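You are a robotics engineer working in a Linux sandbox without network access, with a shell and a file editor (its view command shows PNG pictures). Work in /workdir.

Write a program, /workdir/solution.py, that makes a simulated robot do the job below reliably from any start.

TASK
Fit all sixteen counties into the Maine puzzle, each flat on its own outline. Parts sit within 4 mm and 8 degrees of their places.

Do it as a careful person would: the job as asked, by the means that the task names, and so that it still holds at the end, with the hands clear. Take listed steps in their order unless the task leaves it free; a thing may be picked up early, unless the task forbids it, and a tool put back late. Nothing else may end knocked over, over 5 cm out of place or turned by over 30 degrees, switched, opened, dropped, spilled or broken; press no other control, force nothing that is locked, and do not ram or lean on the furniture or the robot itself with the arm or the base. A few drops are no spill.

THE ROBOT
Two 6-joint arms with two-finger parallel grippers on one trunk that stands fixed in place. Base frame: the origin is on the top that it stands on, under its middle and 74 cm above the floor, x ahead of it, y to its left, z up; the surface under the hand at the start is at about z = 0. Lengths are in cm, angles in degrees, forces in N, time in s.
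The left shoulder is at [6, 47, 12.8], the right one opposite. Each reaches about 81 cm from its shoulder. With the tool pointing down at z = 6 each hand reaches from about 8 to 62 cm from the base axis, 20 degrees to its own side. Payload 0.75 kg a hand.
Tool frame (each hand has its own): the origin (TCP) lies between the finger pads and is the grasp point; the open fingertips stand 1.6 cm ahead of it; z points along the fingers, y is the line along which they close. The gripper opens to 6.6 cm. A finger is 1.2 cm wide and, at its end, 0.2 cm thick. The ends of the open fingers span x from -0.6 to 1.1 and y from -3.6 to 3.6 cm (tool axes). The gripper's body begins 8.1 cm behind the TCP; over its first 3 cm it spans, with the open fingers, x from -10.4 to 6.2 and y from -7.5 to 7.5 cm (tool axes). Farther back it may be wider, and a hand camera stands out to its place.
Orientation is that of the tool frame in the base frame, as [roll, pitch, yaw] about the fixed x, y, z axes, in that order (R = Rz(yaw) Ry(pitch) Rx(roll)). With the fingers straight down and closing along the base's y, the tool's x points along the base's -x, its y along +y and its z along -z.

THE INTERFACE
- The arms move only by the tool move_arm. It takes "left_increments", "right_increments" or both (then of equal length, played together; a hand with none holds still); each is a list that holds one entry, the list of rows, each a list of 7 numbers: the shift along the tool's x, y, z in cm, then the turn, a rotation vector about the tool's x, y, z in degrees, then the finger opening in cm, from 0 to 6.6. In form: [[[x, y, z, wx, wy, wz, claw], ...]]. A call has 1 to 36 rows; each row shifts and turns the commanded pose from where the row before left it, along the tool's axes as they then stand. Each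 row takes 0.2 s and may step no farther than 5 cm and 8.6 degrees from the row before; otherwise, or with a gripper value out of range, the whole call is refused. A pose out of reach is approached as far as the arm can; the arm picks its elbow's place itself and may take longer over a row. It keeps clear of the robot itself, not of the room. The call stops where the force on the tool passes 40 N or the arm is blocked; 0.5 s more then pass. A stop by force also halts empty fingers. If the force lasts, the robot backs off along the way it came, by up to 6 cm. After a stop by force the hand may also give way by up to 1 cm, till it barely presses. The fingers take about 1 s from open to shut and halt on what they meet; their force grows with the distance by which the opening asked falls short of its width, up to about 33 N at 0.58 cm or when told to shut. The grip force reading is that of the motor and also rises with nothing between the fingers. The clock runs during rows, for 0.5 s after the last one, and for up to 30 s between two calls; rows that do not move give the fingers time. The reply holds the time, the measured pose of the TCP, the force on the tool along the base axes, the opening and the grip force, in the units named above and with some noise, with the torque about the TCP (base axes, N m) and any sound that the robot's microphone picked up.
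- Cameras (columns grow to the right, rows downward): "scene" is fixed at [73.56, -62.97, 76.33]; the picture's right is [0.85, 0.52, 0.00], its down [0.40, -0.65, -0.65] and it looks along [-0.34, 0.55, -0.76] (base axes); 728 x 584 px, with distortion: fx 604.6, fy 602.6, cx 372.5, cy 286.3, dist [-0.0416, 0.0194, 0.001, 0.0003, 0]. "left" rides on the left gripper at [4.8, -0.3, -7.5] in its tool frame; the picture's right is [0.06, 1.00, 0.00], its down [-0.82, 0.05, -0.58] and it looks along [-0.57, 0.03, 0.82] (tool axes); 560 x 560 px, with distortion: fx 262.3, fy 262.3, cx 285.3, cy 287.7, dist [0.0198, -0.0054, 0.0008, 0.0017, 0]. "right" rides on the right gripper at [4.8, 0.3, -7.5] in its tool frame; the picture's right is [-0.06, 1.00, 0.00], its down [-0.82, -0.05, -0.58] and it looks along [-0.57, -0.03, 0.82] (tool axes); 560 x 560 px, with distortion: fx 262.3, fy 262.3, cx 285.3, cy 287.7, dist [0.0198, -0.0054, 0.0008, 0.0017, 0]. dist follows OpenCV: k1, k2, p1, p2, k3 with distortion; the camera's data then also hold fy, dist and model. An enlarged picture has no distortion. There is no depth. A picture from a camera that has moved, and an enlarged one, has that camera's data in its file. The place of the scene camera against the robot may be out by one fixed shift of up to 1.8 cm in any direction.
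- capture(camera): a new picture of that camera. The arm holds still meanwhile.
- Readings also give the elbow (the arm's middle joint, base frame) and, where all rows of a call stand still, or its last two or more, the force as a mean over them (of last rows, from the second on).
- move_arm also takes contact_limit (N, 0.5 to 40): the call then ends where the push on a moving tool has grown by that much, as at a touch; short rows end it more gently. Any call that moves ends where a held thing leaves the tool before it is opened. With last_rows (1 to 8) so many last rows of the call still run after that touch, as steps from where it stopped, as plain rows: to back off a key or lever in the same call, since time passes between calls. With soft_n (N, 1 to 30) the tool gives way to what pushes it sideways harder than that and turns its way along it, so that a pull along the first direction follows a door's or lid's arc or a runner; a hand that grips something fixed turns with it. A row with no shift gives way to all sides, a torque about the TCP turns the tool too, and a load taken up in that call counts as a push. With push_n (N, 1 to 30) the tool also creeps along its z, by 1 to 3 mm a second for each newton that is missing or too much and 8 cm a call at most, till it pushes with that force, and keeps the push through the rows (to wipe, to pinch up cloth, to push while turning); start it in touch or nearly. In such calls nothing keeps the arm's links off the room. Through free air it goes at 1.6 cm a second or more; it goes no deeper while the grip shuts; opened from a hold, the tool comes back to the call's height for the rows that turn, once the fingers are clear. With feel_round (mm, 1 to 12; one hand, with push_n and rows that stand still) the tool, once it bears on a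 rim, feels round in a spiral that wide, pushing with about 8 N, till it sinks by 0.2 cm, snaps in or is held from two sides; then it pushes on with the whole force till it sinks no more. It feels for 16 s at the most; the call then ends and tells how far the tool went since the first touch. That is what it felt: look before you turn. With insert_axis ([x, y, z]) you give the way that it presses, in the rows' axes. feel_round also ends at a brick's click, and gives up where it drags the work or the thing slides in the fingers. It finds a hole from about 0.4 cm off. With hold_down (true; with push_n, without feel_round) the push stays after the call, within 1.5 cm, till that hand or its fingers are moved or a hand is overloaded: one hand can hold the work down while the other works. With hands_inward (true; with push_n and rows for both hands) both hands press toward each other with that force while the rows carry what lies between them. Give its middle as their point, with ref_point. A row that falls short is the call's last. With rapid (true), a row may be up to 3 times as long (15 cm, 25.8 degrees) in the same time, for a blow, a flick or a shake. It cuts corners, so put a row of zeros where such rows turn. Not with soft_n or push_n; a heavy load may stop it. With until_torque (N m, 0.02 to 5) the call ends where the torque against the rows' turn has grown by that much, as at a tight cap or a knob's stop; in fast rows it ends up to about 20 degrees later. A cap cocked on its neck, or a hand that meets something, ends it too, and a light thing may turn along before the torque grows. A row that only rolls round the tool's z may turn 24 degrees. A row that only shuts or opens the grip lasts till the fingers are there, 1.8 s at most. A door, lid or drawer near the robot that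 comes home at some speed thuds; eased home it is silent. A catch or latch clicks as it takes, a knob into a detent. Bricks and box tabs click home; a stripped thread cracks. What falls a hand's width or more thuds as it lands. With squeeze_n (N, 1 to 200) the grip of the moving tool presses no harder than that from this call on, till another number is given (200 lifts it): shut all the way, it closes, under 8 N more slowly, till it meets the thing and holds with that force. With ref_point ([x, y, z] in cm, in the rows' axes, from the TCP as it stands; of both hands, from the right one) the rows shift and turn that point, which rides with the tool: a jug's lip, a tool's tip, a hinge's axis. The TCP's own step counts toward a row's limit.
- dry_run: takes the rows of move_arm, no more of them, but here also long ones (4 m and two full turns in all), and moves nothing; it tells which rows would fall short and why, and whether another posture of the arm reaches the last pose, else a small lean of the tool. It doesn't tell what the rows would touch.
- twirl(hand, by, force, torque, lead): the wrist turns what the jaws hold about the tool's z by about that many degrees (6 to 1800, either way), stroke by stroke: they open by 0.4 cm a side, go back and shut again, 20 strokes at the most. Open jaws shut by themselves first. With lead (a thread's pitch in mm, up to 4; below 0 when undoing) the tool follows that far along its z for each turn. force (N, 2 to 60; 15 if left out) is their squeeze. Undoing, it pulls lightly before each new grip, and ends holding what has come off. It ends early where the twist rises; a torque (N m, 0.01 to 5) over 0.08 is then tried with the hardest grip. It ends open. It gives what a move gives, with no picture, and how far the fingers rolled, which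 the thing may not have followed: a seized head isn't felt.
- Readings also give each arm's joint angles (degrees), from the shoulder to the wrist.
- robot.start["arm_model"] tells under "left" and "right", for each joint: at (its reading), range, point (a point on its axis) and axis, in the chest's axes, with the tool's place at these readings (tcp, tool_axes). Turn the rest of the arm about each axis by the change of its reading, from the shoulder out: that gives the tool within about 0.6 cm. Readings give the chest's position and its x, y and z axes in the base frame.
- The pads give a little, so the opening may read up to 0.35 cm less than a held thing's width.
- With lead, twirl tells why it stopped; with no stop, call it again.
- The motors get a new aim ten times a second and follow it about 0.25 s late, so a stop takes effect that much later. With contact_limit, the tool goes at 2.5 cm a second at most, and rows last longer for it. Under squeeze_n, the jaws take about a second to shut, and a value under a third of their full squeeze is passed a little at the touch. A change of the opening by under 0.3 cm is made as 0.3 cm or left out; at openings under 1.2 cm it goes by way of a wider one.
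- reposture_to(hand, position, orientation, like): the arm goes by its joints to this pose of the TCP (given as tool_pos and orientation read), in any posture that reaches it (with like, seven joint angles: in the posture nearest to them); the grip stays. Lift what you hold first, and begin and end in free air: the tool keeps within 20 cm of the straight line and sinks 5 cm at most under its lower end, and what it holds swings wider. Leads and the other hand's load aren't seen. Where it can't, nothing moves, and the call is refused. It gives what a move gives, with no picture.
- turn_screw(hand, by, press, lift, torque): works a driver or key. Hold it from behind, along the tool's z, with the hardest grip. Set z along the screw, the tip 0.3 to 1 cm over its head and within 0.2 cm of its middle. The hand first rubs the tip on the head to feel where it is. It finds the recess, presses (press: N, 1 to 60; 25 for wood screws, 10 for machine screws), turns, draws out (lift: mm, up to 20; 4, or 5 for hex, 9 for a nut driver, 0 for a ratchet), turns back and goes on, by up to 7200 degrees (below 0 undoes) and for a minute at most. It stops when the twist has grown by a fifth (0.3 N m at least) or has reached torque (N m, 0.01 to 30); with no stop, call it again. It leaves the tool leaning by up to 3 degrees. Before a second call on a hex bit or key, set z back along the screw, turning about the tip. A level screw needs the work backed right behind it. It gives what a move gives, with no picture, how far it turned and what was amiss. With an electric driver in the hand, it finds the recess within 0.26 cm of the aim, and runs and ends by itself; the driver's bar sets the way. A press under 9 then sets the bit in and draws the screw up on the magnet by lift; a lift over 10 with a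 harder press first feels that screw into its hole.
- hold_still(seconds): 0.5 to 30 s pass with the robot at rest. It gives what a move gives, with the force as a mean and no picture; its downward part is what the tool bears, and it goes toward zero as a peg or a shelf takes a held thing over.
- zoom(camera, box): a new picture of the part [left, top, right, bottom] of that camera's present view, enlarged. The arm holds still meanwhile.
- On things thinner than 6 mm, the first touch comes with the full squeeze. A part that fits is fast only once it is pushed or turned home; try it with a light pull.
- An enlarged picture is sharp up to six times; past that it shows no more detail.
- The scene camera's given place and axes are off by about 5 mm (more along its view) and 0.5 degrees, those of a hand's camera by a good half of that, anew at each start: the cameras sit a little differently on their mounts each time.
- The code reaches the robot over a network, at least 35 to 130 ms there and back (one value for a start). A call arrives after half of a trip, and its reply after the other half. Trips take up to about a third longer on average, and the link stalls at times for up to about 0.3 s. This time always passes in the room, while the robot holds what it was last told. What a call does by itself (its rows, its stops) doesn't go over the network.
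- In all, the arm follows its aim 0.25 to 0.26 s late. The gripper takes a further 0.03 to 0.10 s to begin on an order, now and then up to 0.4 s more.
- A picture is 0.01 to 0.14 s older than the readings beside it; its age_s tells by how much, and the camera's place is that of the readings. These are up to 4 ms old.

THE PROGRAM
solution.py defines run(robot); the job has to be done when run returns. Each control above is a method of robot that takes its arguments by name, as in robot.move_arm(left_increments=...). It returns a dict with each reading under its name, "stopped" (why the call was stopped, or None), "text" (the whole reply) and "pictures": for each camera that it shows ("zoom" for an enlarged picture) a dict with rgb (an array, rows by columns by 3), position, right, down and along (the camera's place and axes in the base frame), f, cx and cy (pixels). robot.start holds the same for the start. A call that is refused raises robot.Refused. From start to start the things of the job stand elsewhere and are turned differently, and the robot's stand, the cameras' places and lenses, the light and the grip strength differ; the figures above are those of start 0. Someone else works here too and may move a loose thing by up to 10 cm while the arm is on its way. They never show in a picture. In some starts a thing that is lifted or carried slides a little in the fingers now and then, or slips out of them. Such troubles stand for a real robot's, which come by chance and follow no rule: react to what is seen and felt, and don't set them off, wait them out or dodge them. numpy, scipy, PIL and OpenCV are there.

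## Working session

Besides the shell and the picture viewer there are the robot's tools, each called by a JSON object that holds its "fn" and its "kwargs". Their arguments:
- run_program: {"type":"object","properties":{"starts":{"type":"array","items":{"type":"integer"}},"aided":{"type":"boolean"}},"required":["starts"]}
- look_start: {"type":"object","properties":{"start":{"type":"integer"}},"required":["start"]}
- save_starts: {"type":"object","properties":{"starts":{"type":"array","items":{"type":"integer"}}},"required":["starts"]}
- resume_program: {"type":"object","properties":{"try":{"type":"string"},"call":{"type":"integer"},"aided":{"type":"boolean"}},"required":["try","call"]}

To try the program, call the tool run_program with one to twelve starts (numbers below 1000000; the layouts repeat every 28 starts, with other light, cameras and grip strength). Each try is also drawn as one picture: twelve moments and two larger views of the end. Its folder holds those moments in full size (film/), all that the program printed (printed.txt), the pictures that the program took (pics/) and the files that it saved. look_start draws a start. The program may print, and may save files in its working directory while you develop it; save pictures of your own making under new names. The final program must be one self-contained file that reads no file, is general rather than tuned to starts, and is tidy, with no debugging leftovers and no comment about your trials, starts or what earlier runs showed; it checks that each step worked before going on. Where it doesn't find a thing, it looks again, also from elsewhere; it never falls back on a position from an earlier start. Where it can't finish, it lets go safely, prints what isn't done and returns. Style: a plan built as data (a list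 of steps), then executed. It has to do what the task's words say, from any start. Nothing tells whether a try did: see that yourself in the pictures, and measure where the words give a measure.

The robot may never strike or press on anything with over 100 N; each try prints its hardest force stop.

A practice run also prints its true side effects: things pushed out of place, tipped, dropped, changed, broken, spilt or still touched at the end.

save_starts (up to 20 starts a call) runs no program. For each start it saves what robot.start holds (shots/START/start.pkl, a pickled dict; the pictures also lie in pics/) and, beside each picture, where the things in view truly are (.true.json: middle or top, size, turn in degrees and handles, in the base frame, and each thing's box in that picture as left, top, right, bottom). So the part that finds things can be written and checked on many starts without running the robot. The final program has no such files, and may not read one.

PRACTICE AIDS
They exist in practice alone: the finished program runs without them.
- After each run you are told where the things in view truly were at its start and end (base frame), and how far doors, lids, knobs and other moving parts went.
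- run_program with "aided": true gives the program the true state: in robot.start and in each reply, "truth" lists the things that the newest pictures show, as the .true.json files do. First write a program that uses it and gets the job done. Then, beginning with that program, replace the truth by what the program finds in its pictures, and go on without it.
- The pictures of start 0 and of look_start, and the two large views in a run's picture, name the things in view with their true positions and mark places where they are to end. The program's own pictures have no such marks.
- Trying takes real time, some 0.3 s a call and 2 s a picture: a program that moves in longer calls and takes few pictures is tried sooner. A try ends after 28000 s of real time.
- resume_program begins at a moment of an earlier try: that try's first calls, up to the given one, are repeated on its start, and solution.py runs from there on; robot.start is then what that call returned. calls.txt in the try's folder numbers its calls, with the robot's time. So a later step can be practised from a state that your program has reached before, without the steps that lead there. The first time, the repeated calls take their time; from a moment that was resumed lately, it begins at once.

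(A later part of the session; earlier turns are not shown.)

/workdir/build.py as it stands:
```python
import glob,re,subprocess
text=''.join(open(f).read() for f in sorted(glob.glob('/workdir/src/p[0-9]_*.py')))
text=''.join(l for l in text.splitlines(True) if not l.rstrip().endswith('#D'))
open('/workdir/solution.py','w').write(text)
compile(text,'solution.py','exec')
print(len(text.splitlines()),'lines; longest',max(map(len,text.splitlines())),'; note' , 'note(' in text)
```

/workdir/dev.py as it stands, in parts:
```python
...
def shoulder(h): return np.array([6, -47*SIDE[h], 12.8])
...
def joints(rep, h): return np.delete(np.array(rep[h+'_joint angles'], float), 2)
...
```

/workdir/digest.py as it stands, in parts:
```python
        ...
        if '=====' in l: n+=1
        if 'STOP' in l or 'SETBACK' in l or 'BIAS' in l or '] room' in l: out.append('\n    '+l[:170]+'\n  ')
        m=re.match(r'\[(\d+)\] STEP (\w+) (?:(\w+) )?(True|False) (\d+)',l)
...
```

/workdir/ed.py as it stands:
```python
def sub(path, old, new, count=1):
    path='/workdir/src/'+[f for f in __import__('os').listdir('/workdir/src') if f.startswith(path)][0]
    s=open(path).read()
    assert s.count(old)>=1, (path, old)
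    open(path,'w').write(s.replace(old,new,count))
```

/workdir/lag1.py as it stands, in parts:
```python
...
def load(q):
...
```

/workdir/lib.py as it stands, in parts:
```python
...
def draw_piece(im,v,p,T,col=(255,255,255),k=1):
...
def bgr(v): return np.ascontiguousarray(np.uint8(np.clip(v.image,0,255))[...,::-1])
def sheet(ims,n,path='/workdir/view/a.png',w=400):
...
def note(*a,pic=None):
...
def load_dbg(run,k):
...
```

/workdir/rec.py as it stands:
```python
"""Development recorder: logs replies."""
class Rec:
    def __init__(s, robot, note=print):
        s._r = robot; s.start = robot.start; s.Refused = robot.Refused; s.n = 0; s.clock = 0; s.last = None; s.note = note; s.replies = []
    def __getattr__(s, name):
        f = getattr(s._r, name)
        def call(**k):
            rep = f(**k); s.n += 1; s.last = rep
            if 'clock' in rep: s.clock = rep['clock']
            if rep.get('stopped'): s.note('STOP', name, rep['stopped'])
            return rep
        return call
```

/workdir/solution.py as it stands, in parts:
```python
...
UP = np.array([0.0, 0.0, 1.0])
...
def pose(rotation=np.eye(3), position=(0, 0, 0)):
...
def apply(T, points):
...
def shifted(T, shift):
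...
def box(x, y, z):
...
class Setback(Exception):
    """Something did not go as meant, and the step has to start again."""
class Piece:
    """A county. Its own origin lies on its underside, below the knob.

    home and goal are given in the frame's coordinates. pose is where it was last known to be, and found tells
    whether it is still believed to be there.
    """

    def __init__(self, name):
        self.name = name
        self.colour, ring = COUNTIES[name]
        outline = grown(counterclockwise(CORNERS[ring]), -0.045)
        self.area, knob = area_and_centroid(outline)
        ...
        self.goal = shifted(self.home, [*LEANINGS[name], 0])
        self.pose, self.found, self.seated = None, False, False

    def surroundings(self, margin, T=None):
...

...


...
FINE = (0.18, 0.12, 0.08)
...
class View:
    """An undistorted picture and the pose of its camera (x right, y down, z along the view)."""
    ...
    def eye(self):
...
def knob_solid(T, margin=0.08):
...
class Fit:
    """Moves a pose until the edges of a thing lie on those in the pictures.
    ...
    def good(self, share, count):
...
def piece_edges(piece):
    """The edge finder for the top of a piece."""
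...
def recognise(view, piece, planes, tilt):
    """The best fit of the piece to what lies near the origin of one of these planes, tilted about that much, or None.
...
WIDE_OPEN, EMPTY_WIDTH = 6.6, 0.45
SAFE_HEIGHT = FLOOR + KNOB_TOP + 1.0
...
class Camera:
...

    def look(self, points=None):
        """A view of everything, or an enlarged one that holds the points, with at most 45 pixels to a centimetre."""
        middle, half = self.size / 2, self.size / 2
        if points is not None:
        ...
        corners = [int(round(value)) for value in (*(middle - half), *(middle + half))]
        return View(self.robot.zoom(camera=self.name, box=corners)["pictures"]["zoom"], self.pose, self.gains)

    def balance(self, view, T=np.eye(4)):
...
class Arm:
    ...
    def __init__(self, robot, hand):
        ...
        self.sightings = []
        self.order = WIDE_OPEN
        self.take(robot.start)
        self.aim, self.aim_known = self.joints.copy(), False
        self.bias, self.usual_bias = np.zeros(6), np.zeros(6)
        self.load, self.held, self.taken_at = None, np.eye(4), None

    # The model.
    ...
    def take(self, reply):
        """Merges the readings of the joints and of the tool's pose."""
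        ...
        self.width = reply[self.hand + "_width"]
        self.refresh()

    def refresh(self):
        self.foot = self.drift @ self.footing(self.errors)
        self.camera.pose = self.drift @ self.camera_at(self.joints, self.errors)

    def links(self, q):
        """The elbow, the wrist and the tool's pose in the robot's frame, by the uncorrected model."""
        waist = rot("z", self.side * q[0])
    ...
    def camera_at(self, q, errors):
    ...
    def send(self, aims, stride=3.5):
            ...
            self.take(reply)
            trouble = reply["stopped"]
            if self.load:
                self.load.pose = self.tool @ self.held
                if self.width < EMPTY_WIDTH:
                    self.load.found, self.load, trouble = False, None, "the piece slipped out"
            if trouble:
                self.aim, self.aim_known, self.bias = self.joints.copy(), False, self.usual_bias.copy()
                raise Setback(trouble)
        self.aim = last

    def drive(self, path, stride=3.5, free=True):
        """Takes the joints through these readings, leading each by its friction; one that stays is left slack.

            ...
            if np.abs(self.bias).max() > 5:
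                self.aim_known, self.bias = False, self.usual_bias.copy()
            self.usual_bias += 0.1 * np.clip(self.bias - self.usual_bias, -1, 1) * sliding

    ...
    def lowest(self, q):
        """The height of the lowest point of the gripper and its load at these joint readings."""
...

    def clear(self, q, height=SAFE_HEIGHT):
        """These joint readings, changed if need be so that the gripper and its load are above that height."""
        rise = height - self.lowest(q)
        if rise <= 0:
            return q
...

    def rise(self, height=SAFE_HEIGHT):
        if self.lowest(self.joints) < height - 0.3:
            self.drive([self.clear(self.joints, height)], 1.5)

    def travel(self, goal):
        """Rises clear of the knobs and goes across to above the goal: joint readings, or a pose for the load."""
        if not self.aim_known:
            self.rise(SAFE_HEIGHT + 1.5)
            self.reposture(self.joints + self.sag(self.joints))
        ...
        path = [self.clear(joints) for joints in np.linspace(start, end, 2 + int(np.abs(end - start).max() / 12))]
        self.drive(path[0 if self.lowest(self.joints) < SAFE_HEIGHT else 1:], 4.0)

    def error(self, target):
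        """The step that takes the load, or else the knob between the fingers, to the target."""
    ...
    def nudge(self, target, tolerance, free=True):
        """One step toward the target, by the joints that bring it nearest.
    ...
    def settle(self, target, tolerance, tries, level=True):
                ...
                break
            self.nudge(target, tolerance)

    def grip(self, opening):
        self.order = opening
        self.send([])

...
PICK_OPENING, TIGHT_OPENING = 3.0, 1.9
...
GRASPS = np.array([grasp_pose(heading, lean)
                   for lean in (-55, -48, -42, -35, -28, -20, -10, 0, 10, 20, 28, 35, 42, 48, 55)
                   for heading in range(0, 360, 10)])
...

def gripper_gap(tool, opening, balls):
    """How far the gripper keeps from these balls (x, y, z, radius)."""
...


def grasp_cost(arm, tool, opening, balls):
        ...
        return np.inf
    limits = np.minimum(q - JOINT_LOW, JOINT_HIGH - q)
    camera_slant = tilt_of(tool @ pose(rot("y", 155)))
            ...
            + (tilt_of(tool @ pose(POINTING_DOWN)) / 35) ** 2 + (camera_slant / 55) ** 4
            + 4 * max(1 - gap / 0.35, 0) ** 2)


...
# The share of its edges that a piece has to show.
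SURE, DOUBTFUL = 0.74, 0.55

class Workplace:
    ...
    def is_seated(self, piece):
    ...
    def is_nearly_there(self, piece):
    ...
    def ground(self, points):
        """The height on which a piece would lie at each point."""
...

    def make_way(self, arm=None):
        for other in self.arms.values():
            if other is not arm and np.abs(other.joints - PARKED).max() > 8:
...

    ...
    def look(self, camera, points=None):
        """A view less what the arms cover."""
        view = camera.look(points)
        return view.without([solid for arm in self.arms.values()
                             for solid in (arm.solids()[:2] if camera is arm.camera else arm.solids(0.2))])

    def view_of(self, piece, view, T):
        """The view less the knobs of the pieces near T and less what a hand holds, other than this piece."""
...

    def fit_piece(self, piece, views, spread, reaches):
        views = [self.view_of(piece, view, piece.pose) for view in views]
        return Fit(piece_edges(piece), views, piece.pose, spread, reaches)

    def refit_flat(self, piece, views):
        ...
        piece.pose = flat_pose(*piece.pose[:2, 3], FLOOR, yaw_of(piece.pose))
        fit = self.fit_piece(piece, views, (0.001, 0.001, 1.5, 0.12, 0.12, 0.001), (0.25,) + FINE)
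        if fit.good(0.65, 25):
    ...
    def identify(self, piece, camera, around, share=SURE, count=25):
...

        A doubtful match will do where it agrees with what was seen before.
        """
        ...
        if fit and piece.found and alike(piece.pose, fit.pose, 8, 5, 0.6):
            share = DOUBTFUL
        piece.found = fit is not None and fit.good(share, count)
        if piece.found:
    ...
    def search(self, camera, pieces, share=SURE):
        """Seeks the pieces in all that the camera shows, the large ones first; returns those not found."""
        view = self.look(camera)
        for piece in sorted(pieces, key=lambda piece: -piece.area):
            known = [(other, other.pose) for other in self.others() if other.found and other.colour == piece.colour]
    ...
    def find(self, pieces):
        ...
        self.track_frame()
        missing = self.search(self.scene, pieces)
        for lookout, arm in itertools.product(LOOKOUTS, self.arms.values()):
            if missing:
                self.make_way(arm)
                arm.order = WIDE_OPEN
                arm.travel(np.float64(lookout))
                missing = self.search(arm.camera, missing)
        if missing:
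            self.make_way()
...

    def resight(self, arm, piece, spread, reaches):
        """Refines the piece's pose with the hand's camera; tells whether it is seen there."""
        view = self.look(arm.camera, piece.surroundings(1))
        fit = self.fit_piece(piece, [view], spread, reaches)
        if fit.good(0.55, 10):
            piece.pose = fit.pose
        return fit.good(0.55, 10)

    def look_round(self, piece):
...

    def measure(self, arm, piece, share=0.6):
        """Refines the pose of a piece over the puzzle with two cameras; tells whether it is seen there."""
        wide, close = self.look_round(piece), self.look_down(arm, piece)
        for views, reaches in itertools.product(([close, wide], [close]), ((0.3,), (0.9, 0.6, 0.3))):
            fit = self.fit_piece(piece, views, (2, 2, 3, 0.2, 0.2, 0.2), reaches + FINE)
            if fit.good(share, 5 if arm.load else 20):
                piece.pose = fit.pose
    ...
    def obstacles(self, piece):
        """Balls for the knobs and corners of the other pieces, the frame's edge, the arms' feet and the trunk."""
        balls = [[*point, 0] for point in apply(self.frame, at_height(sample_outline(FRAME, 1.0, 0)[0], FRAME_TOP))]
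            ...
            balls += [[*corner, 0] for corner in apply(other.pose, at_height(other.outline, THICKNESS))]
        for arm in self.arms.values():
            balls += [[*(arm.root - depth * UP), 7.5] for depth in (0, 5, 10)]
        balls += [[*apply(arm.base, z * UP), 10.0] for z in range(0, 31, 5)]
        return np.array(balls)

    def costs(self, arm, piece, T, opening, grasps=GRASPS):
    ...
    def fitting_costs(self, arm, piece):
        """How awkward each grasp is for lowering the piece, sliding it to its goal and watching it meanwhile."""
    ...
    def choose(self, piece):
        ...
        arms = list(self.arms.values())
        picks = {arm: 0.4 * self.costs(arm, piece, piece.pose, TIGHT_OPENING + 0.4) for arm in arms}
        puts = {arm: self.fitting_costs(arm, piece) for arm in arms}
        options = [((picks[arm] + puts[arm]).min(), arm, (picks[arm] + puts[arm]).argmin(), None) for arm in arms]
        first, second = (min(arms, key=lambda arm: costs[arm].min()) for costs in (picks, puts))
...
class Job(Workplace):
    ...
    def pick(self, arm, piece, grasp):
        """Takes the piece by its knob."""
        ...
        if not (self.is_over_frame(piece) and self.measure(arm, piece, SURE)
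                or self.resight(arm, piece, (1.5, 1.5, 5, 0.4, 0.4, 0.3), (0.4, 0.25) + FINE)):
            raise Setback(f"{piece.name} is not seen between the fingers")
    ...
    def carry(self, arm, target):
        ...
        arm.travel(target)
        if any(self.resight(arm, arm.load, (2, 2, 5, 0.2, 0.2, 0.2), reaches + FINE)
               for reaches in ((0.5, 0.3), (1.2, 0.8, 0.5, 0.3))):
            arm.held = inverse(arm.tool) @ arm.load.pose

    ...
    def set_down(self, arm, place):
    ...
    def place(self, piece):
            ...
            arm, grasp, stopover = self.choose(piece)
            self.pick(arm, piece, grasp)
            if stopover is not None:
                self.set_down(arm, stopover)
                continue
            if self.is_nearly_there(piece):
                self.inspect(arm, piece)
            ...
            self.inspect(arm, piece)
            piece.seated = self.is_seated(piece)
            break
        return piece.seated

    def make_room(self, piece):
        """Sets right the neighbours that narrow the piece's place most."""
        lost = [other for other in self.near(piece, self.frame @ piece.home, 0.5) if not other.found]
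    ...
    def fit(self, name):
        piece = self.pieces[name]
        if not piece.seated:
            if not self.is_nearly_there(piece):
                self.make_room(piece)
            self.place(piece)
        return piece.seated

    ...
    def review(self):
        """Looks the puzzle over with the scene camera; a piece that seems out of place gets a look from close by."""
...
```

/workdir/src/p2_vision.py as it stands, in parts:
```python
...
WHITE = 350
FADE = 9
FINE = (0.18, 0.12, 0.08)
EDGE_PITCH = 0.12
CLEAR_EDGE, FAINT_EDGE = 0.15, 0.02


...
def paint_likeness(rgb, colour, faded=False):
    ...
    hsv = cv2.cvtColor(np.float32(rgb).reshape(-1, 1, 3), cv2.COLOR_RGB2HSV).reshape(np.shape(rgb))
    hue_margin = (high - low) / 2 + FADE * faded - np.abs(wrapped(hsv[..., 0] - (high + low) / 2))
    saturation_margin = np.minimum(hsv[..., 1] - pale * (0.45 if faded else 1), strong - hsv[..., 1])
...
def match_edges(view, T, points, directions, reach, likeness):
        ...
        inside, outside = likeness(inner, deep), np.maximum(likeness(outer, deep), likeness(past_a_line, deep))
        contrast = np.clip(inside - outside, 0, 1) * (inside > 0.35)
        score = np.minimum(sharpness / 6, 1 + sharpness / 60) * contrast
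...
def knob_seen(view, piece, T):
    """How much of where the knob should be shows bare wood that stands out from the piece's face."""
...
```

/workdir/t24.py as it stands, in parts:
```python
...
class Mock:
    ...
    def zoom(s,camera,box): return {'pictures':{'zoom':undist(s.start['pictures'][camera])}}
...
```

```bash
cd /workdir && cat > /tmp/e.py <<'EOF'
from ed import sub
# pictures with fresh readings
sub('p3','''    def look(self, points=None):
        """A view of everything, or an enlarged one that holds the points, with at most 45 pixels to a centimetre."""
''','''    def shoot(self, points=None):
        """Takes a picture of everything, or an enlarged one of the points, with at most 45 pixels to a centimetre."""
''')
sub('p3','''        return View(self.robot.zoom(camera=self.name, box=corners)["pictures"]["zoom"], self.pose, self.gains)
''','''        return self.robot.zoom(camera=self.name, box=corners)
''')
sub('p5','''        view = camera.look(points)
''','''        reply = camera.shoot(points)
        for arm in self.arms.values():
            arm.take(reply)
        view = View(reply["pictures"]["zoom"], camera.pose, camera.gains)
''')
sub('p3','''        self.order = WIDE_OPEN
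        self.take(robot.start)
''','''        self.order, self.safe_height = WIDE_OPEN, SAFE_HEIGHT
        self.load, self.held, self.taken_at = None, np.eye(4), None
        self.take(robot.start)
''')
sub('p3','''np.zeros(6), np.zeros(6)
        self.load, self.held, self.taken_at = None, np.eye(4), None
''','''np.zeros(6), np.zeros(6)
''')
sub('p3','''        self.camera.pose = self.drift @ self.camera_at(self.joints, self.errors)
''','''        self.camera.pose = self.drift @ self.camera_at(self.joints, self.errors)
        if self.load:
            self.load.pose = self.tool @ self.held
''')
sub('p3','''        self.refresh()
        if self.load:
            self.load.pose = self.tool @ self.held

    def learn''','''        self.refresh()

    def learn''')
# shortfalls
sub('p3','''            trouble = reply["stopped"]
            if self.load:
                self.load.pose = self.tool @ self.held
                if self.width < EMPTY_WIDTH:
                    self.load.found, self.load, trouble = False, None, "the piece slipped out"
            if trouble:
                self.aim, self.aim_known, self.bias = self.joints.copy(), False, self.usual_bias.copy()
                raise Setback(trouble)
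        self.aim = last
''','''            if self.load and self.width < EMPTY_WIDTH:
                self.load.found, self.load = False, None
                self.break_off("the piece slipped out")
            if reply["stopped"] or "out of reach" in reply["text"]:
                note('SHORT', [(k, v) for k, v in reply.items() if 'reach' in k], self.joints)  #D
                self.break_off(reply["stopped"] or "the hand falls short")
        self.aim = last

    def break_off(self, trouble):
        """Ends a move that has gone wrong, after which the commanded pose is no longer known."""
        self.aim, self.aim_known, self.bias = self.joints.copy(), False, self.usual_bias.copy()
        raise Setback(trouble)
''')
sub('p3','''                self.aim_known, self.bias = False, self.usual_bias.copy()
            self.usual_bias''','''                self.break_off("the arm does not follow")
            self.usual_bias''')
sub('p3','''            self.nudge(target, tolerance)

    def grip''','''            self.nudge(target, tolerance)
        if np.linalg.norm(self.error(target)[3:]) > 0.8:
            raise Setback("something holds the hand off")

    def grip''')
# safe height
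sub('p3','''    def clear(self, q, height=SAFE_HEIGHT):
        """These joint readings, changed if need be so that the gripper and its load are above that height."""
        rise = height - self.lowest(q)
''','''    def clear(self, q, extra=0.0):
        """These joint readings, changed if need be so that the gripper and its load are above the safe height."""
        rise = self.safe_height + extra - self.lowest(q)
''')
sub('p3','''    def rise(self, height=SAFE_HEIGHT):
        if self.lowest(self.joints) < height - 0.3:
            self.drive([self.clear(self.joints, height)], 1.5)
''','''    def rise(self, extra=0.0):
        if self.lowest(self.joints) < self.safe_height + extra - 0.3:
            self.drive([self.clear(self.joints, extra)], 1.5)
''')
sub('p3','self.rise(SAFE_HEIGHT + 1.5)','self.rise(1.5)')
sub('p3','self.lowest(self.joints) < SAFE_HEIGHT else','self.lowest(self.joints) < self.safe_height else')
sub('p5','''    def make_way(self, arm=None):
''','''    def mind_heights(self):
        """Has the hands travel over the highest knob, and well over that while a piece is lost."""
        tops = [knob_solid(piece.pose, 0)[:, 2].max() + 0.9 if piece.found else SAFE_HEIGHT + 4
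                for piece in self.pieces.values()]
        for arm in self.arms.values():
            arm.safe_height = max(SAFE_HEIGHT, *tops)

    def make_way(self, arm=None):
''')
sub('p6','''        self.make_way(arm)
        balls = self.obstacles(piece)
''','''        self.mind_heights()
        self.make_way(arm)
        balls = self.obstacles(piece)
''')
# the arm's own foot
sub('p5','''"""Balls for the knobs and corners of the other pieces, the frame's edge, the arms' feet and the trunk."""''','''"""Balls for the knobs and corners of the other pieces, the frame's edge and the robot's trunk."""''')
sub('p5','''        for arm in self.arms.values():
            balls += [[*(arm.root - depth * UP), 7.5] for depth in (0, 5, 10)]
        balls += [[*apply(arm.base, z * UP), 10.0] for z in range(0, 31, 5)]
''','''        balls += [[*apply(self.arms["right"].base, z * UP), 10.0] for z in range(0, 31, 5)]
''')
sub('p4','''    limits = np.minimum''','''    to_own_foot = gripper_gap(arm.links(q)[2], opening, box(*arm.shoulder[:2, None], (0, 3, 6), [0]))
    limits = np.minimum''')
sub('p4','''            + 4 * max(1 - gap / 0.35, 0) ** 2)''','''            + 4 * max(1 - gap / 0.35, 0) ** 2 + 3 * max(12 - to_own_foot, 0) ** 2)''')
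# several starts for a poor fit
sub('p5','''    def fit_piece(self, piece, views, spread, reaches):
        views = [self.view_of(piece, view, piece.pose) for view in views]
        return Fit(piece_edges(piece), views, piece.pose, spread, reaches)
''','''    def fit_piece(self, piece, views, spread):
        """A fit near the piece's known pose. A poor one may have caught on wrong edges, so then others are tried."""
        edges, views = piece_edges(piece), [self.view_of(piece, view, piece.pose) for view in views]
        fit = Fit(edges, views, piece.pose, spread, (0.3,) + FINE)
        if fit.share > 0.88 or fit.in_view < 15:
            return fit
        starts = [(piece.pose, reaches + FINE) for reaches in ((), (0.6, 0.4, 0.3), (1.2, 0.8, 0.5, 0.3))]
        starts += [(shifted(piece.pose, 0.18 * way), FINE) for way in np.vstack([np.eye(3), -np.eye(3)])
                   if np.abs(way) @ spread[3:] > 0.1]
        best = max((Fit(edges, views, T, spread, reaches) for T, reaches in starts), key=lambda other: other.count)
        return best if best.count > 1.05 * fit.count + 2 else fit
''')
sub('p5','(0.001, 0.001, 1.5, 0.12, 0.12, 0.001), (0.25,) + FINE)','(0.001, 0.001, 2, 0.15, 0.15, 0.001))')
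sub('p5','''    def resight(self, arm, piece, spread, reaches):''','''    def resight(self, arm, piece, spread):''')
sub('p5','''        fit = self.fit_piece(piece, [view], spread, reaches)''','''        fit = self.fit_piece(piece, [view], spread)''')
sub('p5','''        if fit.good(0.55, 10):
            piece.pose = fit.pose
        return fit.good(0.55, 10)
''','''        seen = fit.good(DOUBTFUL, 10) or fit.good(GLIMPSED, 30)
        if seen:
            piece.pose = fit.pose
        return seen
''')
sub('p5','SURE, DOUBTFUL = 0.74, 0.55','SURE, DOUBTFUL, GLIMPSED = 0.74, 0.55, 0.4')
sub('p5','''            share = DOUBTFUL
        piece.found''','''            share = GLIMPSED
        piece.found''')
sub('p5','A doubtful match will do where it agrees','A poor match will do where it agrees')
sub('p5','''        for views, reaches in itertools.product(([close, wide], [close]), ((0.3,), (0.9, 0.6, 0.3))):
            fit = self.fit_piece(piece, views, (2, 2, 3, 0.2, 0.2, 0.2), reaches + FINE)
''','''        for views in ([close, wide], [close]):
            fit = self.fit_piece(piece, views, (2, 2, 3, 0.2, 0.2, 0.2))
''')
sub('p6','(1.5, 1.5, 5, 0.4, 0.4, 0.3), (0.4, 0.25) + FINE))','(1.5, 1.5, 5, 0.4, 0.4, 0.3)))')
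sub('p6','''        if any(self.resight(arm, arm.load, (2, 2, 5, 0.2, 0.2, 0.2), reaches + FINE)
               for reaches in ((0.5, 0.3), (1.2, 0.8, 0.5, 0.3))):
''','''        if self.resight(arm, arm.load, (2, 2, 5, 0.2, 0.2, 0.2)):
''')
# other grasps after a failure
sub('p1','''    whether it is still believed to be there.
''','''    whether it is still believed to be there. failures lists the arms and grasps that have not brought it home.
''')
sub('p1','''        self.pose, self.found, self.seated = None, False, False
''','''        self.pose, self.found, self.seated, self.failures = None, False, False, []
''')
sub('p4','''def gripper_gap(''','''def failure_costs(piece, arm):
    """How much each grasp is like those that have failed on this piece."""
    return sum(np.exp(-3 * (3 - np.einsum("kij,ij->k", GRASPS[:, :3, :3], grasp[:3, :3])))
               for failed_arm, grasp in piece.failures if failed_arm is arm)


def gripper_gap(''')
sub('p5','''        picks = {arm: 0.4 * self.costs(arm, piece, piece.pose, TIGHT_OPENING + 0.4) for arm in arms}
        puts = {arm: self.fitting_costs(arm, piece) for arm in arms}
''','''        picks = {arm: 0.4 * self.costs(arm, piece, piece.pose, TIGHT_OPENING + 0.4) + failure_costs(piece, arm)
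                 for arm in arms}
        puts = {arm: self.fitting_costs(arm, piece) + 0.5 * failure_costs(piece, arm) for arm in arms}
''')
sub('p6','''            self.pick(arm, piece, grasp)
            if stopover is not None:
                self.set_down(arm, stopover)
                continue
''','''            piece.failures.append((arm, grasp))
            self.pick(arm, piece, grasp)
            if stopover is not None:
                self.set_down(arm, stopover)
                piece.failures.pop()
                continue
''')
sub('p6','''            piece.seated = self.is_seated(piece)
            break
        return piece.seated
''','''            piece.seated = self.is_seated(piece)
            break
        if piece.seated:
            piece.failures.clear()
        return piece.seated
''')
sub('p6','''        if not piece.seated:
            if not self.is_nearly_there(piece):
''','''        if not piece.seated:
            if piece.failures:
                self.review()
            if not self.is_nearly_there(piece):
''')
sub('p6','''        self.make_way(arm)
        arm.travel(q)
        return self.look(arm.camera)
''','''        self.make_way(arm)
        with contextlib.suppress(Setback):
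            arm.travel(q)
        return self.look(arm.camera)
''')
EOF
PYTHONPATH=. python /tmp/e.py && python build.py && cp dev_solution.py solution.py && sed -i "s/or 'BIAS' in l/or 'BIAS' in l or 'SHORT' in l/" digest.py; cat > t66.py <<'EOF'
# replay scene-camera identify pictures: shares under the old and the new thresholds
import lib,re
from lib import *
P=[];N=[]
for d in sorted(glob.glob('runs/02[79]*')):
    for l in open(d+'/log.txt'):
        m=re.match(r'\[(\d+)\] identify (\w+) (\w+) \((\d+), ([\d.]+), .*<(\d+)>',l)
        if not m or float(m[5])>.9 or int(m[1])>1400: continue
        v,items,job,a=load_dbg(d[5:],int(m[6])); p,T=items[0]
        f=recognise(v,p,[pose(position=[*T[:2,3],job.ground(T[:3,3])])],1.2)
        (P if float(m[5])>.5 else N).append(f"{d[-2:]}:{m[6]}{m[2][:4]}/{m[3][0]} {m[5]}>{f and round(f.share,2)}")
print(P);print(N)
EOF
python t66.py | tr -d "',"
```

```text
1634 lines; longest 120 ; note False
[10:130Wash/r 0.68>0.67 27:4Some/s 0.85>0.85 27:14York/s 0.75>0.79 27:18Knox/s 0.79>0.95 27:91Andr/r 0.87>0.96 12:17Saga/s 0.88>0.88 12:361Andr/r 0.57>0.55 12:367Peno/l 0.63>0.59 15:7Wash/s 0.76>0.87 15:10Hanc/s 0.69>0.69 15:12Kenn/s 0.67>0.8 15:17Andr/s 0.89>0.93 15:19Saga/s 0.83>1.0 15:21Kenn/r 0.74>0.99 15:31Kenn/l 0.71>0.92 16:116Wash/r 0.77>0.77 16:125Hanc/l 0.87>0.87 16:136Peno/l 0.84>0.84 18:7Wash/s 0.54>0.51 18:12Wald/s 0.52>0.57 18:16Andr/s 0.9>0.9 18:63Saga/r 0.86>0.99 18:118Wash/r 0.89>0.89 18:140Peno/l 0.81>0.82 19:12Wald/s 0.55>0.51 19:14Wald/s 0.54>0.56 19:15Cumb/s 0.83>0.83 19:42Wald/l 0.74>0.76 19:143Wash/l 0.85>0.85 20:5Pisc/s 0.89>0.96 20:8Oxfo/s 0.72>0.7 20:14York/s 0.68>0.83 20:15York/s 0.6>0.61 20:18Linc/s 0.74>0.7 20:21Saga/s 0.86>0.86 20:44Oxfo/l 0.87>0.88 20:220Peno/l 0.56>0.75 21:13Wald/s 0.51>0.52]
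[15:11Kenn/s 0.34>0.43 15:13Kenn/s 0.0>0.33 15:22Kenn/r 0.06>0.67 15:23Kenn/r 0.3>0.32 15:24Kenn/l 0.0>0.4 15:25Kenn/l 0.31>0.33 15:26Kenn/l 0.27>0.27 15:27Kenn/r 0.0>0.34 15:28Kenn/r 0.0>0.14 15:29Kenn/r 0.25>0.44 15:30Kenn/l 0.0>0.25 15:32Kenn/l 0.35>0.39 15:85Linc/l 0.25>0.24 16:7Wash/s 0.49>0.59 17:12Wald/s 0.48>0.49 19:13Wald/s 0.41>0.41 19:21Wald/r 0.12>0.06 19:22Wald/r 0.0>0.0 19:23Wald/r 0.02>0.06 19:24Wald/l 0.0>0.09 19:25Wald/l 0.01>0.01 19:26Wald/l 0.04>0.06 19:27Wald/r 0.0>0.0 19:28Wald/r 0.0>0.0 19:29Wald/r 0.0>0.0 19:30Wald/l 0.04>0.05 19:31Wald/l 0.0>0.0 19:32Wald/l 0.01>0.01 19:33Wald/r 0.04>0.07 19:34Wald/r 0.0>0.0 19:35Wald/r 0.03>0.03 19:36Wald/l 0.0>0.06 19:37Wald/l 0.02>0.07 19:38Wald/l 0.13>0.22 19:39Wald/r 0.0>0.0 19:40Wald/r 0.01>0.01 19:41Wald/r 0.01>0.01 20:16York/s 0.36>0.38 20:19Linc/s 0.44>0.56 20:20Linc/s 0.38>0.3 20:23York/r 0.46>0.48 20:24York/r 0.24>0.26 20:25York/r 0.26>0.29 20:26Linc/r 0.34>0.38 20:27Linc/r 0.34>0.38 20:28Linc/r 0.33>0.49 20:272Kenn/r 0.43>0.82 20:274Kenn/r 0.39>0.82 20:276Kenn/r 0.4>0.83 20:278Kenn/r 0.39>0.84 20:307Kenn/r 0.39>0.79 20:309Kenn/r 0.38>0.84 20:311Kenn/r 0.39>0.8 20:313Kenn/r 0.4>0.8 20:315Kenn/r 0.46>0.88 20:317Kenn/r 0.41>0.86 20:319Kenn/r 0.47>0.85 20:321Kenn/r 0.42>0.83 21:12Wald/s 0.41>0.46]
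```

```bash
cd /workdir && cat > t67.py <<'EOF'
from lib import *
import sys
ims=[]
for spec in sys.argv[1:]:
    run,k=spec.split(':'); v,items,job,a=load_dbg(run.replace('s','_start'),int(k)); p,T=items[0]
    f=recognise(v,p,[pose(position=[*T[:2,3],job.ground(T[:3,3])])],1.2); im=bgr(v); draw_piece(im,v,p,f.pose,(255,0,0)); print(spec,p.name,f.count,round(f.share,2),round(knob_seen(v,p,f.pose),2)); ims.append(cv2.resize(im,(560,560)))
sheet(ims,3,w=450)
EOF
python t67.py 029s1015:22 029s1015:29 029s1019:12 029s1020:19 029s1020:28 029s1020:15
```

```text
029s1015:22 Kennebec 64 0.67 0.02
029s1015:29 Kennebec 41 0.44 0.07
029s1019:12 Waldo 42 0.51 0.81
029s1020:19 Lincoln 48 0.56 0.0
029s1020:28 Lincoln 37 0.49 0.06
029s1020:15 York 62 0.61 0.69
```

View /workdir/view/a.png

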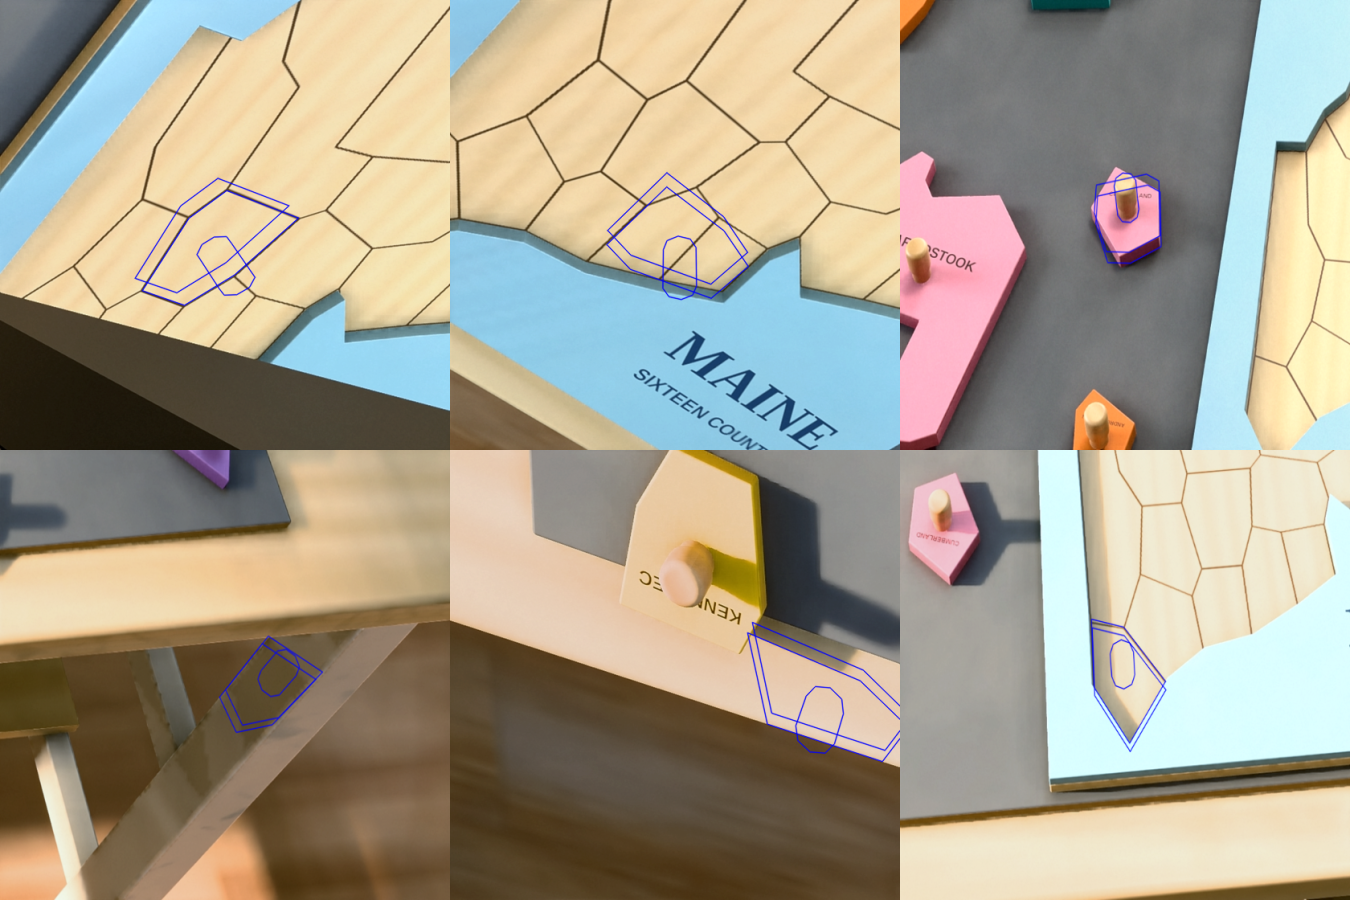

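```bash
cd /workdir && sed -i 's/contrast = np.clip(inside - outside, 0, 1) \* (inside > 0.35)/contrast = (inside - outside) * (inside > 0.35) * (inside - outside > GRAIN)/; s/^FADE = 9/FADE, GRAIN = 9, 0.06/' src/p2_vision.py && cat > t68.py <<'EOF'
import lib
from lib import *
S=[(0,.15),(0,.02),(.04,.015),(.06,.015),(.08,.015),(.1,.015),(.06,.025)]
print(S)
for spec in '029s1020:272 029s1020:190 029s1020:194 029s1020:210 029s1020:220 029s1015:21 x 029s1015:22 029s1015:29 029s1015:24 029s1020:19 029s1020:28 029s1020:15'.split():
    if spec=='x': print('false'); continue
    run,k=spec.split(':'); v,items,job,a=load_dbg(run.replace('s','_start'),int(k)); p,T=items[0]; out=[]
    for lib.GRAIN,lib.FAINT_EDGE in S:
        f=recognise(v,p,[pose(position=[*T[:2,3],job.ground(T[:3,3])])],1.2) if a==('identify',) else Fit(piece_edges(p),[v],T,(1.5,1.5,5,.3,.3,.2),(0.3,)+FINE)
        out.append(round(f.share,2))
    print(spec,p.name,out)
EOF
python t68.py
```

```text
[(0, 0.15), (0, 0.02), (0.04, 0.015), (0.06, 0.015), (0.08, 0.015), (0.1, 0.015), (0.06, 0.025)]
029s1020:272 Kennebec [0.78, 0.82, 0.81, 0.78, 0.78, 0.78, 0.78]
029s1020:190 Penobscot [0.42, 0.67, 0.64, 0.53, 0.47, 0.44, 0.53]
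029s1020:194 Penobscot [0.72, 0.74, 0.78, 0.75, 0.72, 0.72, 0.73]
029s1020:210 Penobscot [0.41, 0.75, 0.59, 0.49, 0.42, 0.41, 0.43]
029s1020:220 Penobscot [0.57, 0.75, 0.67, 0.62, 0.6, 0.57, 0.62]
029s1015:21 Kennebec [0.74, 0.99, 0.96, 0.91, 0.84, 0.79, 0.91]
false
029s1015:22 Kennebec [0.05, 0.67, 0.26, 0.17, 0.05, 0.02, 0.17]
029s1015:29 Kennebec [0.27, 0.44, 0.33, 0.25, 0.27, 0.27, 0.26]
029s1015:24 Kennebec [0.0, 0.4, 0.11, 0.09, 0.03, 0.03, 0.03]
029s1020:19 Lincoln [0.43, 0.56, 0.57, 0.57, 0.56, 0.48, 0.55]
029s1020:28 Lincoln [0.47, 0.49, 0.49, 0.48, 0.47, 0.47, 0.48]
029s1020:15 York [0.6, 0.61, 0.6, 0.6, 0.6, 0.6, 0.6]
```

```bash
cd /workdir && cat > /tmp/e.py <<'EOF'
from ed import sub
sub('p2','FADE, GRAIN = 9, 0.06\n','')
sub('p2','FADE * faded','9 * faded')
sub('p2','(inside - outside > GRAIN)','(inside - outside > WOOD_GRAIN)')
sub('p2','CLEAR_EDGE, FAINT_EDGE = 0.15, 0.02\n','''# The score of a clear edge, that of a faint one, which counts only close by, and the contrast within bare wood.
CLEAR_EDGE, FAINT_EDGE, WOOD_GRAIN = 0.15, 0.012, 0.035
''')
sub('p5','''        missing = self.search(self.scene, pieces)
''','''        missing = self.search(self.scene, self.search(self.scene, pieces, FLAWLESS))
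''')
sub('p5','SURE, DOUBTFUL, GLIMPSED = 0.74, 0.55, 0.4','FLAWLESS, SURE, DOUBTFUL, GLIMPSED = 0.88, 0.74, 0.55, 0.4')
sub('p5','fit.share > 0.88 or','fit.share > FLAWLESS or')
sub('p5','share=0.6)','share=DOUBTFUL)')
sub('p5','''        view = self.look(camera)
        for piece in sorted''','''        view = self.look(camera) if pieces else None
        for piece in sorted''')
EOF
PYTHONPATH=. python /tmp/e.py && python build.py && cp dev_solution.py solution.py
```

```text
1634 lines; longest 120 ; note False
```

{"fn": "run_program", "kwargs": {"starts": [1012,1020,1021]}}

```text
start 1012: the program crashed; ended at 4 s after 3 calls; force stops 0; side effects: none; picture: runs/032_start1012/film.png
truly, at the start (base frame, cm): puzzle frame middle [49.5, 7.0, 1.3], turned 90.0 degrees; aroostook piece middle [57.8, -22.0, 1.9], turned 76.0 degrees; somerset piece middle [53.4, 44.3, 1.9], turned 62.0 degrees; piscataquis piece middle [38.4, -15.4, 1.9], turned -127.0 degrees; penobscot piece middle [51.1, 27.9, 1.9], turned 114.0 degrees; washington piece middle [40.4, -26.6, 1.9], turned 125.0 degrees; oxford piece middle [42.0, 36.4, 1.9], turned 93.0 degrees; franklin piece middle [52.1, -33.0, 1.9], turned 64.0 degrees; hancock piece middle [36.3, 44.3, 1.9], turned -162.0 degrees; kennebec piece middle [62.2, -33.9, 1.9], turned -164.0 degrees; waldo piece middle [18.9, 42.1, 1.3], turned 39.0 degrees; cumberland piece middle [53.1, -10.8, 1.9], turned 92.0 degrees; york piece middle [64.6, 38.1, 1.9], turned 16.0 degrees; androscoggin piece middle [60.7, -10.4, 1.9], turned 122.0 degrees; lincoln piece middle [65.2, 26.4, 1.9], turned -165.0 degrees; sagadahoc piece middle [43.0, -34.5, 1.9], turned 99.0 degrees
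truly, at the end (base frame, cm): puzzle frame middle [49.5, 7.0, 1.3], turned 90.0 degrees; aroostook piece middle [57.8, -22.0, 1.9], turned 76.0 degrees; somerset piece middle [53.4, 44.3, 1.9], turned 62.0 degrees; piscataquis piece middle [38.4, -15.4, 1.9], turned -127.0 degrees; penobscot piece middle [51.1, 27.9, 1.9], turned 114.0 degrees; washington piece middle [40.4, -26.6, 1.9], turned 125.0 degrees; oxford piece middle [42.0, 36.4, 1.9], turned 93.0 degrees; franklin piece middle [52.1, -33.0, 1.9], turned 64.0 degrees; hancock piece middle [36.3, 44.3, 1.9], turned -162.0 degrees; kennebec piece middle [62.2, -33.9, 1.9], turned -164.0 degrees; waldo piece middle [18.9, 42.1, 1.3], turned 39.0 degrees; cumberland piece middle [53.1, -10.8, 1.9], turned 92.0 degrees; york piece middle [64.6, 38.1, 1.9], turned 16.0 degrees; androscoggin piece middle [60.7, -10.4, 1.9], turned 122.0 degrees; lincoln piece middle [65.2, 26.4, 1.9], turned -165.0 degrees; sagadahoc piece middle [43.0, -34.5, 1.9], turned 99.0 degrees
Traceback (most recent call last):
  File "solution.py", line 10, in run
    try: lib.run(r)
         ~~~~~~~^^^
  File "/workdir/src/p6_job.py", line 290, in run
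    done = carry_out(robot, job, step, arguments)
  File "/workdir/src/p6_job.py", line 278, in carry_out
    if job.free_hands() and getattr(job, step)(*arguments):
                            ~~~~~~~~~~~~~~~~~~^^^^^^^^^^^^
  File "/workdir/src/p6_job.py", line 18, in find_frame
    view = self.look(self.scene)
  File "/workdir/src/p5_place.py", line 93, in look
    arm.take(reply)
    ~~~~~~~~^^^^^^^
  File "/workdir/src/p3_arm.py", line 110, in take
    q = np.delete(reply[self.hand + "_joint angles"], 2)
                  ~~~~~^^^^^^^^^^^^^^^^^^^^^^^^^^^^^
KeyError: 'right_joint angles'

start 1020: the program crashed; ended at 4 s after 3 calls; force stops 0; side effects: none; picture: runs/032_start1020/film.png
truly, at the start (base frame, cm): puzzle frame middle [34.5, 2.0, 1.3], turned 90.0 degrees; aroostook piece middle [42.8, -27.0, 1.9], turned 76.0 degrees; somerset piece middle [38.4, 39.3, 1.9], turned 62.0 degrees; piscataquis piece middle [29.2, -21.6, 1.9], turned 21.0 degrees; penobscot piece middle [35.7, 23.5, 1.9], turned 157.0 degrees; washington piece middle [14.3, -20.8, 1.6], turned -141.0 degrees; oxford piece middle [17.4, 27.1, 1.9], turned -111.0 degrees; franklin piece middle [30.1, -35.8, 1.9], turned 15.0 degrees; hancock piece middle [23.4, 39.2, 1.9], turned 147.0 degrees; kennebec piece middle [50.1, -38.8, 1.9], turned -95.0 degrees; waldo piece middle [25.9, 19.8, 1.9], turned -14.0 degrees; cumberland piece middle [39.5, -15.3, 1.9], turned -106.0 degrees; york piece middle [49.7, 30.3, 1.9], turned -145.0 degrees; androscoggin piece middle [36.0, -38.0, 1.9], turned -167.0 degrees; lincoln piece middle [46.5, 24.1, 1.9], turned 83.0 degrees; sagadahoc piece middle [23.7, -38.2, 1.9], turned -171.0 degrees
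truly, at the end (base frame, cm): puzzle frame middle [34.5, 2.0, 1.3], turned 90.0 degrees; aroostook piece middle [42.8, -27.0, 1.9], turned 76.0 degrees; somerset piece middle [38.4, 39.3, 1.9], turned 62.0 degrees; piscataquis piece middle [29.2, -21.6, 1.9], turned 21.0 degrees; penobscot piece middle [35.7, 23.5, 1.9], turned 157.0 degrees; washington piece middle [14.3, -20.8, 1.6], turned -141.0 degrees; oxford piece middle [17.4, 27.1, 1.9], turned -111.0 degrees; franklin piece middle [30.1, -35.8, 1.9], turned 15.0 degrees; hancock piece middle [23.4, 39.2, 1.9], turned 147.0 degrees; kennebec piece middle [50.1, -38.8, 1.9], turned -95.0 degrees; waldo piece middle [25.9, 19.8, 1.9], turned -14.0 degrees; cumberland piece middle [39.5, -15.3, 1.9], turned -106.0 degrees; york piece middle [49.7, 30.3, 1.9], turned -145.0 degrees; androscoggin piece middle [36.0, -38.0, 1.9], turned -167.0 degrees; lincoln piece middle [46.5, 24.1, 1.9], turned 83.0 degrees; sagadahoc piece middle [23.7, -38.2, 1.9], turned -171.0 degrees
Traceback (most recent call last):
  File "solution.py", line 10, in run
    try: lib.run(r)
         ~~~~~~~^^^
  File "/workdir/src/p6_job.py", line 290, in run
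    done = carry_out(robot, job, step, arguments)
  File "/workdir/src/p6_job.py", line 278, in carry_out
    if job.free_hands() and getattr(job, step)(*arguments):
                            ~~~~~~~~~~~~~~~~~~^^^^^^^^^^^^
  File "/workdir/src/p6_job.py", line 18, in find_frame
    view = self.look(self.scene)
  File "/workdir/src/p5_place.py", line 93, in look
    arm.take(reply)
    ~~~~~~~~^^^^^^^
  File "/workdir/src/p3_arm.py", line 110, in take
    q = np.delete(reply[self.hand + "_joint angles"], 2)
                  ~~~~~^^^^^^^^^^^^^^^^^^^^^^^^^^^^^
KeyError: 'right_joint angles'

start 1021: the program crashed; ended at 4 s after 3 calls; force stops 0; side effects: none; picture: runs/032_start1021/film.png
truly, at the start (base frame, cm): puzzle frame middle [49.5, 7.0, 1.3], turned 90.0 degrees; aroostook piece middle [57.8, -22.0, 1.9], turned 76.0 degrees; somerset piece middle [48.3, 47.7, 1.9], turned -4.0 degrees; piscataquis piece middle [29.9, -24.4, 1.6], turned -169.0 degrees; penobscot piece middle [51.1, 27.9, 1.9], turned 114.0 degrees; washington piece middle [41.4, -22.6, 1.9], turned -145.0 degrees; oxford piece middle [42.0, 36.4, 1.9], turned 93.0 degrees; franklin piece middle [51.2, -34.2, 1.9], turned 123.0 degrees; hancock piece middle [19.7, 39.3, 1.3], turned 170.0 degrees; kennebec piece middle [60.7, -33.4, 1.9], turned 163.0 degrees; waldo piece middle [30.9, 29.5, 1.6], turned 133.0 degrees; cumberland piece middle [53.1, -10.8, 1.9], turned 92.0 degrees; york piece middle [63.7, 40.3, 1.9], turned -143.0 degrees; androscoggin piece middle [60.7, -10.4, 1.9], turned 122.0 degrees; lincoln piece middle [63.9, 27.6, 1.9], turned -147.0 degrees; sagadahoc piece middle [35.3, -35.9, 1.9], turned 126.0 degrees
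truly, at the end (base frame, cm): puzzle frame middle [49.5, 7.0, 1.3], turned 90.0 degrees; aroostook piece middle [57.8, -22.0, 1.9], turned 76.0 degrees; somerset piece middle [48.3, 47.7, 1.9], turned -4.0 degrees; piscataquis piece middle [29.9, -24.4, 1.6], turned -169.0 degrees; penobscot piece middle [51.1, 27.9, 1.9], turned 114.0 degrees; washington piece middle [41.4, -22.6, 1.9], turned -145.0 degrees; oxford piece middle [42.0, 36.4, 1.9], turned 93.0 degrees; franklin piece middle [51.2, -34.2, 1.9], turned 123.0 degrees; hancock piece middle [19.7, 39.3, 1.3], turned 170.0 degrees; kennebec piece middle [60.7, -33.4, 1.9], turned 163.0 degrees; waldo piece middle [30.9, 29.5, 1.6], turned 133.0 degrees; cumberland piece middle [53.1, -10.8, 1.9], turned 92.0 degrees; york piece middle [63.7, 40.3, 1.9], turned -143.0 degrees; androscoggin piece middle [60.7, -10.4, 1.9], turned 122.0 degrees; lincoln piece middle [63.9, 27.6, 1.9], turned -147.0 degrees; sagadahoc piece middle [35.3, -35.9, 1.9], turned 126.0 degrees
Traceback (most recent call last):
  File "solution.py", line 10, in run
    try: lib.run(r)
         ~~~~~~~^^^
  File "/workdir/src/p6_job.py", line 290, in run
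    done = carry_out(robot, job, step, arguments)
  File "/workdir/src/p6_job.py", line 278, in carry_out
    if job.free_hands() and getattr(job, step)(*arguments):
                            ~~~~~~~~~~~~~~~~~~^^^^^^^^^^^^
  File "/workdir/src/p6_job.py", line 18, in find_frame
    view = self.look(self.scene)
  File "/workdir/src/p5_place.py", line 93, in look
    arm.take(reply)
    ~~~~~~~~^^^^^^^
  File "/workdir/src/p3_arm.py", line 110, in take
    q = np.delete(reply[self.hand + "_joint angles"], 2)
                  ~~~~~^^^^^^^^^^^^^^^^^^^^^^^^^^^^^
KeyError: 'right_joint angles'
```

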